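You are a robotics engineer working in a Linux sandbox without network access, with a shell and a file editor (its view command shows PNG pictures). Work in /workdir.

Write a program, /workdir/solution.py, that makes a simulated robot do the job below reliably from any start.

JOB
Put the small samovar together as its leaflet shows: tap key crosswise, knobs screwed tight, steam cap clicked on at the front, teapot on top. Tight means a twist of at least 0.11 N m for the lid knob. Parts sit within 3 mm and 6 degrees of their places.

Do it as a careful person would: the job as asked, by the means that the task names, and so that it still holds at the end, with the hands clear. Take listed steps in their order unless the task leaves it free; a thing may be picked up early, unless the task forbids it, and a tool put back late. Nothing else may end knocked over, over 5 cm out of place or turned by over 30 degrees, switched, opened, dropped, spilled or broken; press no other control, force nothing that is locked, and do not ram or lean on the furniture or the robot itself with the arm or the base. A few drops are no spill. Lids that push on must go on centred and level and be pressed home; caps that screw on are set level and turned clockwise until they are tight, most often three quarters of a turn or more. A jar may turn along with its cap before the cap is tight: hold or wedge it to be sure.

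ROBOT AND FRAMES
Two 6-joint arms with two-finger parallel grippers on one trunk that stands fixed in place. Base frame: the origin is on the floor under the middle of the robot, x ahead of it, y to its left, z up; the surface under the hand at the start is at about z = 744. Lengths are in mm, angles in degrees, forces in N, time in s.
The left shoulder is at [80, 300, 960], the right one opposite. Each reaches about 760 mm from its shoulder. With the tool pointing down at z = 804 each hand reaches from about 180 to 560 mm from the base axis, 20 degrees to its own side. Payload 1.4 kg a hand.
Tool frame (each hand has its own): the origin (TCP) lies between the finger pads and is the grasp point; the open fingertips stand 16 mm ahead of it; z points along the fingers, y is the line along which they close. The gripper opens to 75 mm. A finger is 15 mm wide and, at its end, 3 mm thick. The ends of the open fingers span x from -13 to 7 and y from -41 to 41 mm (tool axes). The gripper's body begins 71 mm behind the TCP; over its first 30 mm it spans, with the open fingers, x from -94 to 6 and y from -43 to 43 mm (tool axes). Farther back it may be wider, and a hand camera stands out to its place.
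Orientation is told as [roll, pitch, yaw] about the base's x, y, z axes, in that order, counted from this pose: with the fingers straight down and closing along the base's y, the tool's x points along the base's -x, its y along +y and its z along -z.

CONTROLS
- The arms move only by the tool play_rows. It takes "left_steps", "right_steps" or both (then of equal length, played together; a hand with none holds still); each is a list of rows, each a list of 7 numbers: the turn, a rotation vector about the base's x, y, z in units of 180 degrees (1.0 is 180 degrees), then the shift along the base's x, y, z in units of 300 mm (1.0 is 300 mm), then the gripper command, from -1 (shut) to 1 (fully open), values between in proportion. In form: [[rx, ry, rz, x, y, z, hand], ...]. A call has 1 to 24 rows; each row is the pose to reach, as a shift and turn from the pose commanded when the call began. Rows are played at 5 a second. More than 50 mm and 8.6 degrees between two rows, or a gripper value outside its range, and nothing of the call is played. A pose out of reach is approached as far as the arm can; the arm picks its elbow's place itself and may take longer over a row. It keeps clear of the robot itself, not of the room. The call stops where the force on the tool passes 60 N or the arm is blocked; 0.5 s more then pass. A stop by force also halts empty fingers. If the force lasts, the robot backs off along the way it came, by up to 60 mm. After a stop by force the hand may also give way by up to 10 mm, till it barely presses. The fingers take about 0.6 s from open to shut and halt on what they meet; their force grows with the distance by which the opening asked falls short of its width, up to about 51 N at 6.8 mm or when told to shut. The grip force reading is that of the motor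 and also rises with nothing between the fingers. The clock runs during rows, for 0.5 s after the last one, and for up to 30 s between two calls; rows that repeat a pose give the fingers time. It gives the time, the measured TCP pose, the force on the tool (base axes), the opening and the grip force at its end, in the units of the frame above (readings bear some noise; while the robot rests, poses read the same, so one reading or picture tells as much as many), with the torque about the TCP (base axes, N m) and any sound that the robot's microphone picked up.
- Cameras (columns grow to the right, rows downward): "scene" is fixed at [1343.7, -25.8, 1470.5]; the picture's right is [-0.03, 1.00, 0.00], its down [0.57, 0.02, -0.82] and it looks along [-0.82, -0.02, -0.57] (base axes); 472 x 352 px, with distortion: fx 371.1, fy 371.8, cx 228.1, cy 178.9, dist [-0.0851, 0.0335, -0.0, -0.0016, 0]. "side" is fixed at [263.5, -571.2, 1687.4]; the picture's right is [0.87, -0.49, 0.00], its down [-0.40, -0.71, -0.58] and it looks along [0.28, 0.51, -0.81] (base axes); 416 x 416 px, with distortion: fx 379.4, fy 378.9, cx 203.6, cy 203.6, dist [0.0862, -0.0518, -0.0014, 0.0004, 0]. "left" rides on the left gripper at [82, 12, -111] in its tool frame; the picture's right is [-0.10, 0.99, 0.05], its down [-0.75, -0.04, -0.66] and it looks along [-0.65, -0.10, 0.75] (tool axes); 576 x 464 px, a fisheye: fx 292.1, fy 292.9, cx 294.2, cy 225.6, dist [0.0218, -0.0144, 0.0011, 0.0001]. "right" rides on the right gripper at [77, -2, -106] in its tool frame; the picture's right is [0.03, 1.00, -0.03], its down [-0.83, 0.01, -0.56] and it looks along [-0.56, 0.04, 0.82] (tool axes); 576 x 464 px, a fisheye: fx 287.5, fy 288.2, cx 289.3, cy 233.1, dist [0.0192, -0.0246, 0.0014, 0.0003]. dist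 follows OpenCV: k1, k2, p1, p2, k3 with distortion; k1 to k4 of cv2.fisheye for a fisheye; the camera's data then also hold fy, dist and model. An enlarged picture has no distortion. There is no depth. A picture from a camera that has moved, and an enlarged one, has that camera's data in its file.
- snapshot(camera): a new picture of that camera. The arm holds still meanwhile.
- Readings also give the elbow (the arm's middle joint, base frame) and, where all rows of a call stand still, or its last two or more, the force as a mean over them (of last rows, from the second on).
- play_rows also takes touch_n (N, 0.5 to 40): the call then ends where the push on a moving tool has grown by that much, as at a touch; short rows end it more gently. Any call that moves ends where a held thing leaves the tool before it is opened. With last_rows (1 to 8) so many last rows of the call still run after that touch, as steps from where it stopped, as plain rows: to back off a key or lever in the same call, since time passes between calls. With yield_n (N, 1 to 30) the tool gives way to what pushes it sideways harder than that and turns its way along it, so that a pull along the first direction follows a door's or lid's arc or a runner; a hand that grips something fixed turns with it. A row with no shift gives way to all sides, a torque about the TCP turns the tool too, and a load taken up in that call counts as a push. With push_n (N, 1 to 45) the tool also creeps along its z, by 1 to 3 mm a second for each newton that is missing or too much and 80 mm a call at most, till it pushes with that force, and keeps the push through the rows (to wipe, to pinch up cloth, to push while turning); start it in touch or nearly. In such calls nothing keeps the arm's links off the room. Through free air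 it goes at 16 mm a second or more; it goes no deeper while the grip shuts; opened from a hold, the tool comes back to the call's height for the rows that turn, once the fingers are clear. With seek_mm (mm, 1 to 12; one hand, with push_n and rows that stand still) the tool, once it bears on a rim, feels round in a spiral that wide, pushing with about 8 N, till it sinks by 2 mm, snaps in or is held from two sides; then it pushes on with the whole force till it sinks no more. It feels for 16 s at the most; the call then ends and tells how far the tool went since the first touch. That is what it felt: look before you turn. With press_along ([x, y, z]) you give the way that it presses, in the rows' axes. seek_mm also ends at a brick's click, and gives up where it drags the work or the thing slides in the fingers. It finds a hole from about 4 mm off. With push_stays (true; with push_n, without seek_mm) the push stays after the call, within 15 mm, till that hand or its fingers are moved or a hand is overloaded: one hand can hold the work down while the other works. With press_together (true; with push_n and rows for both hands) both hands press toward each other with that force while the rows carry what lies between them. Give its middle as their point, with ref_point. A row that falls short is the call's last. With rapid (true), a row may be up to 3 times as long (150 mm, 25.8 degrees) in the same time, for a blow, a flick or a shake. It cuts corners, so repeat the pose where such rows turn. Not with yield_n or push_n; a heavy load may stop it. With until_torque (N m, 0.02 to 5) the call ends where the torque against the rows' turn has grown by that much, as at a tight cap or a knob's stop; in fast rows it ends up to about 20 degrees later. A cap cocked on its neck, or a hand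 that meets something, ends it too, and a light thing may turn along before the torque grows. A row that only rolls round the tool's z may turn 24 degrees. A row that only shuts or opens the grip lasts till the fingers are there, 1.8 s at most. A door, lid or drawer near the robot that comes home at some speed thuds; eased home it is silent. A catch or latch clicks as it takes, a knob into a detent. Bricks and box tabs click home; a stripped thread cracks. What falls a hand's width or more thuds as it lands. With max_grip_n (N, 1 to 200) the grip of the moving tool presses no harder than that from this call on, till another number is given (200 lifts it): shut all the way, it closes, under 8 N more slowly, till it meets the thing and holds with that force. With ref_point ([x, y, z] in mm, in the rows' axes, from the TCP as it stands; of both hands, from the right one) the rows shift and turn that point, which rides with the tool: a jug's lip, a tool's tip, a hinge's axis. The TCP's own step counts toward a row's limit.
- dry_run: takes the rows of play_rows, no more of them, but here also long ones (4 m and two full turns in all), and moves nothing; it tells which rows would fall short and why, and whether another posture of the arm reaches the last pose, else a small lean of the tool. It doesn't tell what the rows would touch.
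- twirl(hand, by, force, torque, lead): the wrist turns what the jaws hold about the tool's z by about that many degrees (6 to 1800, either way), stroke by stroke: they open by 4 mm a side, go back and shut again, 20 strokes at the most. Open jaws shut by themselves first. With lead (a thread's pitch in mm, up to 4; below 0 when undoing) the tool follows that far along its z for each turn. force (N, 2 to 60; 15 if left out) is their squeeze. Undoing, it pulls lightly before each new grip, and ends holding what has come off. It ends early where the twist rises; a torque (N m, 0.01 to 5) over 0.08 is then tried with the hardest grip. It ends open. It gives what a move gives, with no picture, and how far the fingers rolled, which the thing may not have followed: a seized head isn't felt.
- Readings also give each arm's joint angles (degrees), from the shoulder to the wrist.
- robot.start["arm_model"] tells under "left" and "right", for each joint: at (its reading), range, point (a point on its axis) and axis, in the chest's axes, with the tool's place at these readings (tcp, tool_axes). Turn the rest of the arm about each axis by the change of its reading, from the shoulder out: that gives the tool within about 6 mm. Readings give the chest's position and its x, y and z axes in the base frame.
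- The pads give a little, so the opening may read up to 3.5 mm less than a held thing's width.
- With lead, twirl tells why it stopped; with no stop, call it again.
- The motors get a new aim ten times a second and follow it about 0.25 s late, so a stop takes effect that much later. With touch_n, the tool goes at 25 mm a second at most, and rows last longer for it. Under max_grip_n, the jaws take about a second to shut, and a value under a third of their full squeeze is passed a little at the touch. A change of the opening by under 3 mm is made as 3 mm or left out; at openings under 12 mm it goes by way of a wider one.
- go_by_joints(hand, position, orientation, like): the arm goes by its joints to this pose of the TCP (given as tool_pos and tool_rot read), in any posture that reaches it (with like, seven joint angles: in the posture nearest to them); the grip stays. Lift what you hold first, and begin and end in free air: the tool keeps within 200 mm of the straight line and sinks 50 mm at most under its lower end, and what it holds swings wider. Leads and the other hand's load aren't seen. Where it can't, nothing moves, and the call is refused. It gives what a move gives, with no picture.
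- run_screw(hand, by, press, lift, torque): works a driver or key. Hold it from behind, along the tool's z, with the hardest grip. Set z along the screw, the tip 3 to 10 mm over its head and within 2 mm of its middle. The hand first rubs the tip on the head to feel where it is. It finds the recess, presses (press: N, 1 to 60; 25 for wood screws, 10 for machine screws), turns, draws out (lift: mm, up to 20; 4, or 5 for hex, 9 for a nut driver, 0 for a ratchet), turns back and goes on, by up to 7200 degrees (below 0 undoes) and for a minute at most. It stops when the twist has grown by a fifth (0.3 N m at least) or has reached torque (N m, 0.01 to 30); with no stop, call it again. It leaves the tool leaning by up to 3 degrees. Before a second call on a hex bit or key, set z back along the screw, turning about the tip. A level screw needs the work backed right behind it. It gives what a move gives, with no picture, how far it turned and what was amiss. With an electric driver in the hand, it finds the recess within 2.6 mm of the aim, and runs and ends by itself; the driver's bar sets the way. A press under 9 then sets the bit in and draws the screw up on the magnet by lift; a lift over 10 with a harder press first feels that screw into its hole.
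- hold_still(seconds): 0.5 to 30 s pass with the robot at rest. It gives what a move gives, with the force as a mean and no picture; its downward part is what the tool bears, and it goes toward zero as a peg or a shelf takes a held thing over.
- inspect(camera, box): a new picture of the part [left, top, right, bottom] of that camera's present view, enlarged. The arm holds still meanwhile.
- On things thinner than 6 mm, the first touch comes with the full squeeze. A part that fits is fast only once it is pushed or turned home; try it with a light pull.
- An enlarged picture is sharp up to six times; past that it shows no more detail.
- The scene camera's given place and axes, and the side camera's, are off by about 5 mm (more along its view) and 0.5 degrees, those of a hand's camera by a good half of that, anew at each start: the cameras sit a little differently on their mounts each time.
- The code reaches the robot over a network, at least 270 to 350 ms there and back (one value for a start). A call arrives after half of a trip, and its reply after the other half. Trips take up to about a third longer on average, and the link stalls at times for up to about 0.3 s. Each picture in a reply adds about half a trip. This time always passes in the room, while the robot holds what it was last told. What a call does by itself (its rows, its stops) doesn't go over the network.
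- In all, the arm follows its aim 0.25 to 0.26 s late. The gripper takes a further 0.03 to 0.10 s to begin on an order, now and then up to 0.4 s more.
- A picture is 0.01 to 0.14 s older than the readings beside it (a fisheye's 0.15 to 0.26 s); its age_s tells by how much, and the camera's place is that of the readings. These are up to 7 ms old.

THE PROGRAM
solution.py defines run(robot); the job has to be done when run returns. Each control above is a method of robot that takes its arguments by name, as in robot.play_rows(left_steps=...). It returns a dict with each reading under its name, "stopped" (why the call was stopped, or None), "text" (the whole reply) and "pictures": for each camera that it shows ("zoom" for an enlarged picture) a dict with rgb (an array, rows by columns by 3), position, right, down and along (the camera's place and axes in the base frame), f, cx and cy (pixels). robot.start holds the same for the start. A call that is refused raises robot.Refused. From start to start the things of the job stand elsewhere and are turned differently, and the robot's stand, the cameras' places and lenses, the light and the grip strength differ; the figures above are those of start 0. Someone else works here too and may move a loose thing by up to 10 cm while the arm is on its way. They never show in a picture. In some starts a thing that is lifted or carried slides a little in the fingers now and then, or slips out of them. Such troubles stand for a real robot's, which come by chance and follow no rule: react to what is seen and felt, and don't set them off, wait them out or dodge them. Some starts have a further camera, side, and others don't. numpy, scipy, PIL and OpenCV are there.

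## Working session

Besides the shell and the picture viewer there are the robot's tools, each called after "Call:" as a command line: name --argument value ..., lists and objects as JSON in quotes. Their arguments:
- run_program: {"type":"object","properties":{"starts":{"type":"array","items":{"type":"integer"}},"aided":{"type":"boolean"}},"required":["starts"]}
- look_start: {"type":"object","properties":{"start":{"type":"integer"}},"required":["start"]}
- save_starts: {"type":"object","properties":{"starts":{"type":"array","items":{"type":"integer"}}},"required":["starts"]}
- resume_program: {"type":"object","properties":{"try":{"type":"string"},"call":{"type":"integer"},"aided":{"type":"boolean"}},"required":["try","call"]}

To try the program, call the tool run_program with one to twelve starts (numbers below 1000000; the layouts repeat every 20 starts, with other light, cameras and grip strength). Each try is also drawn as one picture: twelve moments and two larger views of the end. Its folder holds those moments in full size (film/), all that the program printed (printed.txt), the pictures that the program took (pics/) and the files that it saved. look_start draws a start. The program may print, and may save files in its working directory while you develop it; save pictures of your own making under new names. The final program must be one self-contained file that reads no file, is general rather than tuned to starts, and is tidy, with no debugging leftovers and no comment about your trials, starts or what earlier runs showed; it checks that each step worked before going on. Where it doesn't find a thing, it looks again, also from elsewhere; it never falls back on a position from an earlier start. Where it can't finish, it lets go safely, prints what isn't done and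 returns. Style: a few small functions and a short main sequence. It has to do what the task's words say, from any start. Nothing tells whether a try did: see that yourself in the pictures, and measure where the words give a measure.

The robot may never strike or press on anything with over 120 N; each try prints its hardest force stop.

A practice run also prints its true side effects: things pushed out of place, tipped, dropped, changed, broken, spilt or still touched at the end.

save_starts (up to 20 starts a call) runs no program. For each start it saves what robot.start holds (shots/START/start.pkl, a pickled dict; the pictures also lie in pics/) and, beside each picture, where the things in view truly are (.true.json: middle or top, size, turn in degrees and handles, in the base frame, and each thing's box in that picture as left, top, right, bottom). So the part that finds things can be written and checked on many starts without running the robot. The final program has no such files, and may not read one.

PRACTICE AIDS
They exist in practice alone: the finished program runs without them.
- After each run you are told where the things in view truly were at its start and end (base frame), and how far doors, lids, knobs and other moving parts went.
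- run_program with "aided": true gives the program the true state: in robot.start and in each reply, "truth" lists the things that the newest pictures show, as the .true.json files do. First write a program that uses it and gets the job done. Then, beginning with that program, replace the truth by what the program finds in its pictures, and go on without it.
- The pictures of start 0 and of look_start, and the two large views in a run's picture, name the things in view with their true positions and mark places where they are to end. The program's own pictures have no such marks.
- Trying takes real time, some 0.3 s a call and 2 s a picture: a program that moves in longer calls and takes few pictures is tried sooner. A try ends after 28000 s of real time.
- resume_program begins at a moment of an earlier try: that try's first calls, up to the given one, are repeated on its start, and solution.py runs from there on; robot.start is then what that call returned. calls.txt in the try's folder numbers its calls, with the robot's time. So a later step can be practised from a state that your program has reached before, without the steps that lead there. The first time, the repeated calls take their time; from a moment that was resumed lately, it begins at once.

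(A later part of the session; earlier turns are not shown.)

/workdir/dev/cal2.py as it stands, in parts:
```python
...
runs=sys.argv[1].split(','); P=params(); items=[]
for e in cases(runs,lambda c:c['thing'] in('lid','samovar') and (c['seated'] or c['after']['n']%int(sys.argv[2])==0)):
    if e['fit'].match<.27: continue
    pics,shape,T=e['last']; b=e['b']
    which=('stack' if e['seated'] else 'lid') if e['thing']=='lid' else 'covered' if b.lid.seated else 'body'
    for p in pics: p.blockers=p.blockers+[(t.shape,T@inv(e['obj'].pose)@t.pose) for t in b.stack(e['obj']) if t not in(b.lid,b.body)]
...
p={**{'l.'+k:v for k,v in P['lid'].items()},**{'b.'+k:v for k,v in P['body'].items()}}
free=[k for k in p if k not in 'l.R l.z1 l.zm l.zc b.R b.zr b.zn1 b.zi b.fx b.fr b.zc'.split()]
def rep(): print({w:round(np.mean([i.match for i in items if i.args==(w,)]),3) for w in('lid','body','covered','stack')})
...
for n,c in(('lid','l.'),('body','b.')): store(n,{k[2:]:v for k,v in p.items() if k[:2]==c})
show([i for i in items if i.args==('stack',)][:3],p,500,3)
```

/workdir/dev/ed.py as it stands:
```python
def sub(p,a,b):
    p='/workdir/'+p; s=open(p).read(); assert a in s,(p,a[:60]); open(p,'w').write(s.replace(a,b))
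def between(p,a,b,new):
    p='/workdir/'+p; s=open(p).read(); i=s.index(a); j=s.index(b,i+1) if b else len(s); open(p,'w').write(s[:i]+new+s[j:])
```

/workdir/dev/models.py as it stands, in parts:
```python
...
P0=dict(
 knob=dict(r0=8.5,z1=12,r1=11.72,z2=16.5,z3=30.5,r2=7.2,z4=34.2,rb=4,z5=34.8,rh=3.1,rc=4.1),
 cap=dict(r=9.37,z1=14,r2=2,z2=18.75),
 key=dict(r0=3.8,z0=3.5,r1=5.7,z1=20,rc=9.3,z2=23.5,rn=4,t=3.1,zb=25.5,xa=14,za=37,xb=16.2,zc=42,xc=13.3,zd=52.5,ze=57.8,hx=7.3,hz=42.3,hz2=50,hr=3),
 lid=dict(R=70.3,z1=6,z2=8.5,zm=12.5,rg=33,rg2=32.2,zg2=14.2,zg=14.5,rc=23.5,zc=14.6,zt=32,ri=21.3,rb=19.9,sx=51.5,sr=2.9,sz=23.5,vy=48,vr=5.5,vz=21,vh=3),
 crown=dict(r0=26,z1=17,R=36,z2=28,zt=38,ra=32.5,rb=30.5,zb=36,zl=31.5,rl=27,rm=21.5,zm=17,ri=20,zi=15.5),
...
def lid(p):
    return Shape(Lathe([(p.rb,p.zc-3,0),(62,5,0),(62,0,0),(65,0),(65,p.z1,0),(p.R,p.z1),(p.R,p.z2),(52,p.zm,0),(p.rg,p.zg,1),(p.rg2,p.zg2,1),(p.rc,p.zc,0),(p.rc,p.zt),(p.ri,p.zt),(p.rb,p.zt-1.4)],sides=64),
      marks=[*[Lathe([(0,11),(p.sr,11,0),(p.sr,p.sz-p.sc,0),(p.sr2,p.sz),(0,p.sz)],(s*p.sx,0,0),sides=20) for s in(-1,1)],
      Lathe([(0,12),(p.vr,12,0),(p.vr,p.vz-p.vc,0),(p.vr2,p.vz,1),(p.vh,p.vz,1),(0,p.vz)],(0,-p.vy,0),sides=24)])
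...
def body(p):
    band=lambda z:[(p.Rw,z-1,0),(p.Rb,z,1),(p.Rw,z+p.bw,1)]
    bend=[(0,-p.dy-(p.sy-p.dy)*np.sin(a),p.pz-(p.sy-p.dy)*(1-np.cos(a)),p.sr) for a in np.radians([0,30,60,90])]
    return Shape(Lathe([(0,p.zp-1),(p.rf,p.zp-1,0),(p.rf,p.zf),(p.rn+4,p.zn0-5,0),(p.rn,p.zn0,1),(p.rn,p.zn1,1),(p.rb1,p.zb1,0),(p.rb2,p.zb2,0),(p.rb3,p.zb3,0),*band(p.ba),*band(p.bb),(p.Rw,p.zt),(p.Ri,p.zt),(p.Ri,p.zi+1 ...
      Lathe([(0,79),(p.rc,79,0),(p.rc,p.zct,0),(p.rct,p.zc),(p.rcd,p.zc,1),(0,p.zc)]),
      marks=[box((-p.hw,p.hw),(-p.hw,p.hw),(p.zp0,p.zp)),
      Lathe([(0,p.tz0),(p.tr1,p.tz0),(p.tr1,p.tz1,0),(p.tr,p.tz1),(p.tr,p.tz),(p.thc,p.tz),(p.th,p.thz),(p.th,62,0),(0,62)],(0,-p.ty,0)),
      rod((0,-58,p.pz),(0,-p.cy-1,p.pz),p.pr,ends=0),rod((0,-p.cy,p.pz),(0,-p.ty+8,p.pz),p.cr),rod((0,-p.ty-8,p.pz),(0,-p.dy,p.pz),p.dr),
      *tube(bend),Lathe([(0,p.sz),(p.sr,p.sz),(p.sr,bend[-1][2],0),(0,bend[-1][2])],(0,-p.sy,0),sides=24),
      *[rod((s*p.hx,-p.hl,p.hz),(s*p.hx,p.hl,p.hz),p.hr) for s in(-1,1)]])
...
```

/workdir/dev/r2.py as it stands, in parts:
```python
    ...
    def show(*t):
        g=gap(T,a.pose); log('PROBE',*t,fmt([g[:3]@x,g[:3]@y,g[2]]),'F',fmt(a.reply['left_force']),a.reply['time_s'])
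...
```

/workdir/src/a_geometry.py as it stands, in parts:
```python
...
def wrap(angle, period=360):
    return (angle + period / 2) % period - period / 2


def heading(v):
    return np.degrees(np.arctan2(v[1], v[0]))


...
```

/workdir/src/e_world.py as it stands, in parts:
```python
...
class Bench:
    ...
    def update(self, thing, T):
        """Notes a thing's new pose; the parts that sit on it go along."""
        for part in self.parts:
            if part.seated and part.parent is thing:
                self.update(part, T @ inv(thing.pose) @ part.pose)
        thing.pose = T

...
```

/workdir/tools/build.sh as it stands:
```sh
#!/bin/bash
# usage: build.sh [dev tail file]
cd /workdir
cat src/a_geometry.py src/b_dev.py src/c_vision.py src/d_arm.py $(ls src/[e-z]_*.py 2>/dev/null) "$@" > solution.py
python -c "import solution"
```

View /tmp/o.jpg

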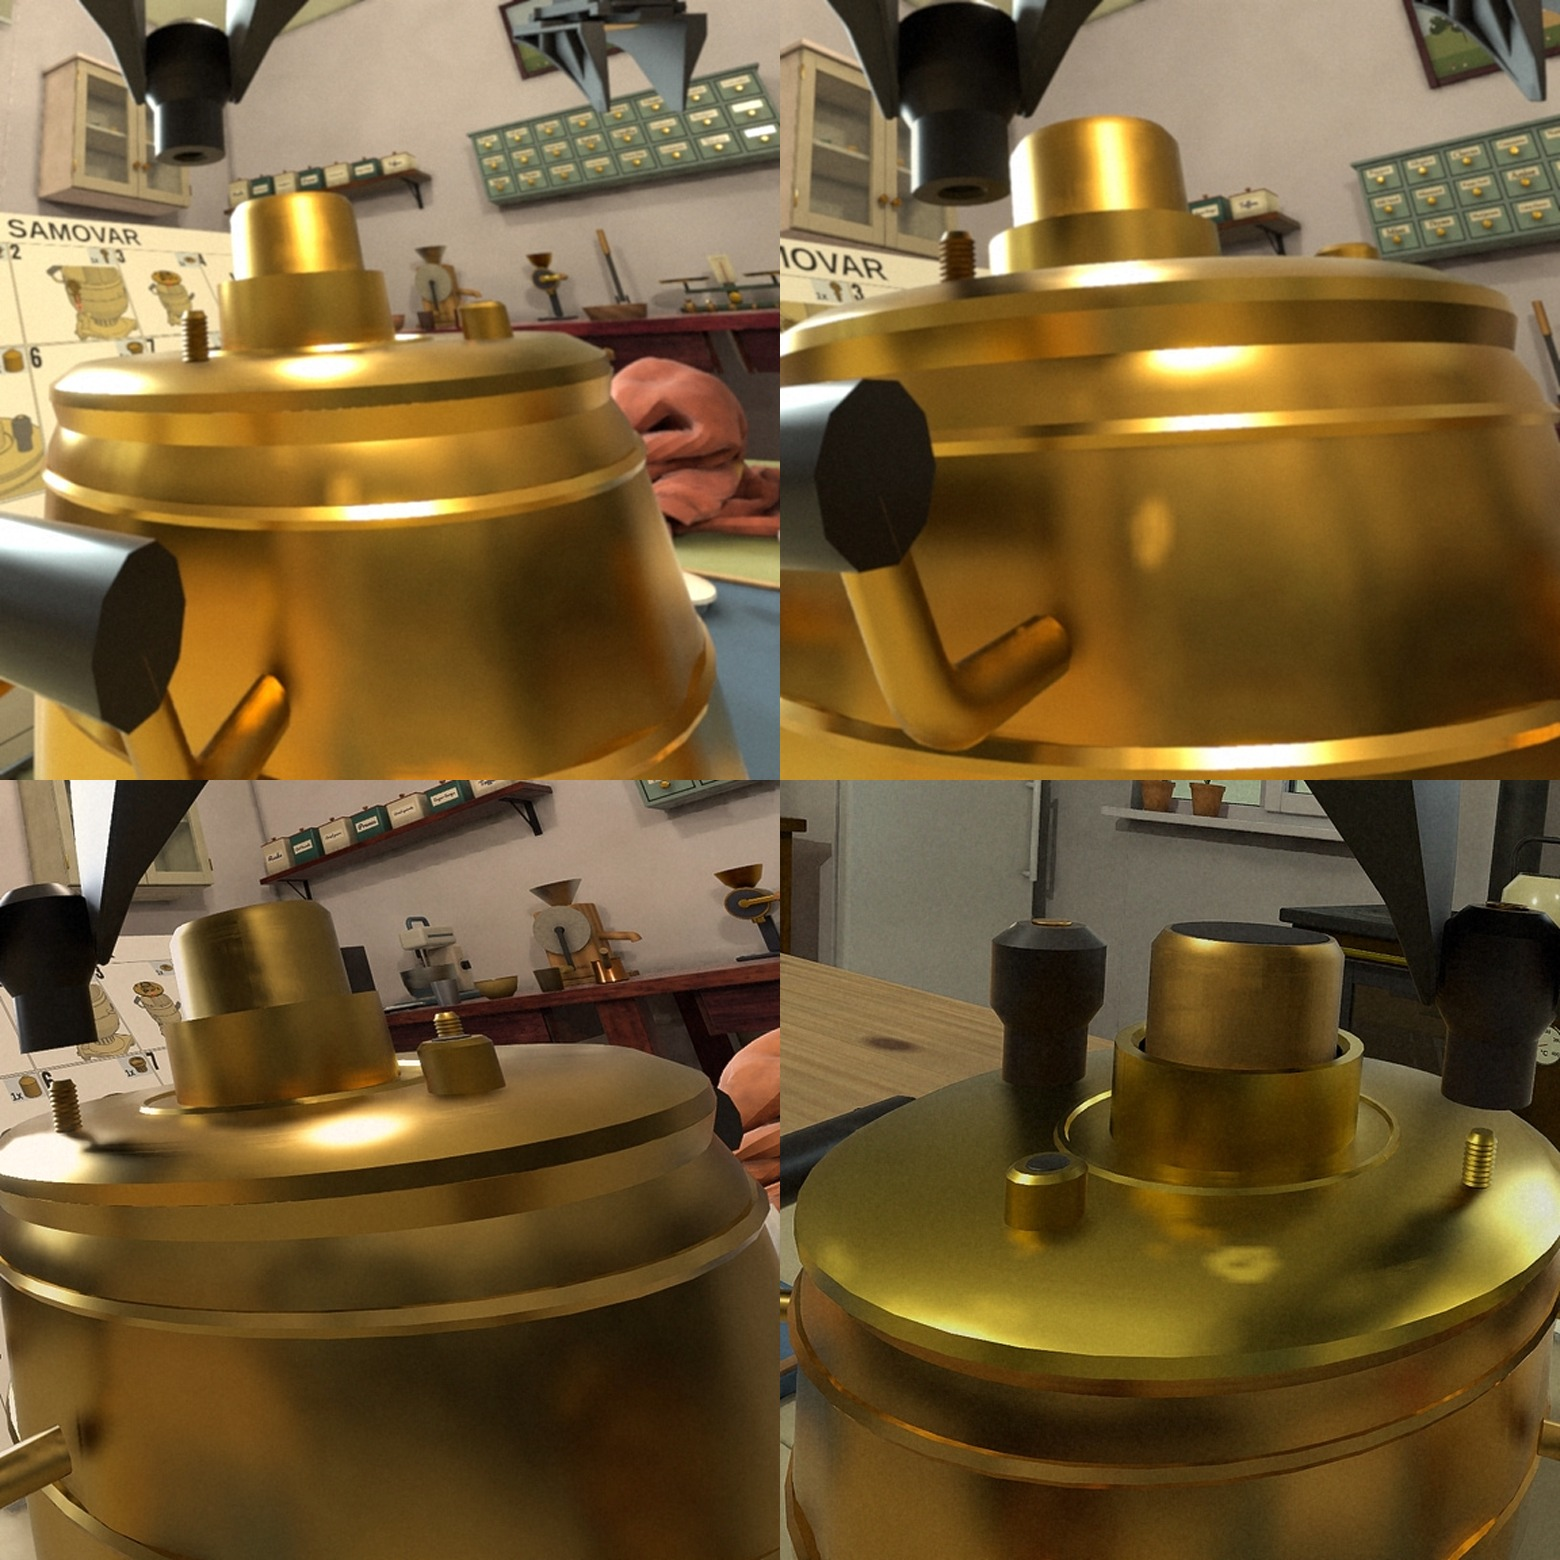

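```bash
cd /workdir/dev; cp params.json params_029.json; python - <<'E'
from ed import *
sub('dev/models.py',"(p.R,p.z2),(52,p.zm,0),(p.rg","(p.R2,p.z2),(61,p.zm1,0),(48,p.zm2,0),(p.rg")
sub('dev/models.py',"*band(p.bb),(p.Rw,p.zt),","*band(p.bb),(p.Rl,p.zl,1),(p.Rt,p.zt),")
sub('dev/models.py',"band=lambda z:[(p.Rw,z-1,0),(p.Rb,z,1),(p.Rw,z+p.bw,1)]","band=lambda z:[(p.Rw,z-p.bl-.8,0),(p.Rb,z-p.bl,1),(p.Rb,z,1),(p.Rw,z+p.bw,1)]")
open('models.py','a').write("P0['lid'].update(R2=70.3,zm1=11.5,zm2=13.2); P0['body'].update(Rl=69.3,zl=146.8,Rt=70.3,bl=1.6)\n")
sub('dev/cal2.py',"(c['seated'] or c['after']['n']%int(sys.argv[2])==0)","(c['after']['n']%int(sys.argv[2])==0)")
sub('dev/cal2.py',"    pics,shape,T=e['last']; b=e['b']\n","""    pics,shape,T=e['last']; b=e['b']; pics=pics[:1]
    t=[t for t in e['truth'] if t['name']=='small samovar'+' lid'*(e['thing']=='lid')]
    if not t or abs(wrap(heading(T[:,0])-t[0]['yaw']))>2.2: continue
    for p in pics: p._fields={}; p.smooth; p.__dict__.pop('tones',None)
""")
sub('dev/cal2.py',"'l.R l.z1 l.zm l.zc b.R","'l.R l.z1 l.zm l.zc b.R")
sub('dev/cal2.py',"show([i for i in items if i.args==('stack',)][:3],p,500,3)","L=[i for i in items if i.args==('stack',)]; show([L[len(L)//8],L[len(L)//2],L[-1]],p,520,3)")
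E
cd ..; tools/build.sh dev/rig.py; cd dev; time python cal2.py 029_4,029_13,029_0,029_12,029_9,028_7 5 2>&1 | tail -8
```

```text
{'lid': np.float64(0.566), 'body': np.float64(0.503), 'covered': np.float64(0.433), 'stack': np.float64(0.525)}
joint match 0.458 63 / 63 l.z2=8.94 l.rg=33.47 l.rg2=32.32 l.zg2=13.94 l.zg=14.04 l.rc=24.38 l.zt=30.86 l.ri=21.45 l.rb=20.04 l.sx=52.77 l.sr=2.80 l.sz=22.95 l.vy=47.83 l.vr=5.36 l.vz=20.86 l.vh=2.87 l.seat=145.85 l.sc=1.38(0.3) l.sr2=2.00 l.vr2=4.46 l.vc=0.90(0.2) l.R2=70.28 l.zm1=10.87 l.zm2=13.50 b.zt=151.85 b.Ri=63.45 b.Rw=70.28 b.rb3=69.67 b.zb3=85.93(0.5) b.rb2=61.73(0.3) b.zb2=65.43(0.5) b.rb1=45.11(1.0) b.zb1=50.67(1.0) b.rn=26.85(1.0) b.zn0=30.37(1.0) b.rf=45.18(0.2) b.zp=18.54(0.5) b.zf=17.66(0.8) b.rc=19.15 b.rct=17.19 b.zct=195.91(0.3) b.rcd=15.86 b.hw=54.01(0.2) b.zp0=11.65(0.5) b.ty=102.01(0.2) b.tr=11.43(0.2) b.tz=85.57(0.4) b.tz1=61.54(0.6) b.tr1=8.73(0.6) b.tz0=56.05(0.8) b.thc=6.91(0.4) b.th=6.34(0.4) b.thz=84.41(0.7) b.pz=72.79(0.5) b.pr=5.79(0.3) b.cr=6.75(0.5) b.cy=87.03(0.6) b.sy=129.70(0.4) b.sr=4.53(0.2) b.sz=49.34(0.7) b.dy=117.67(0.6) b.dr=5.15(0.4) b.hx=98.21(0.2) b.hz=136.03(0.2) b.hr=7.11 b.hl=24.92(0.2) b.ba=108.03 b.bb=137.52 b.Rb=71.31 b.bw=0.80 b.Rl=68.39 b.zl=146.76 b.Rt=70.31 b.bl=1.63
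{'lid': np.float64(0.574), 'body': np.float64(0.505), 'covered': np.float64(0.442), 'stack': np.float64(0.425)}
real	2m2.702s
user	1m58.819s
sys	0m3.188s
```

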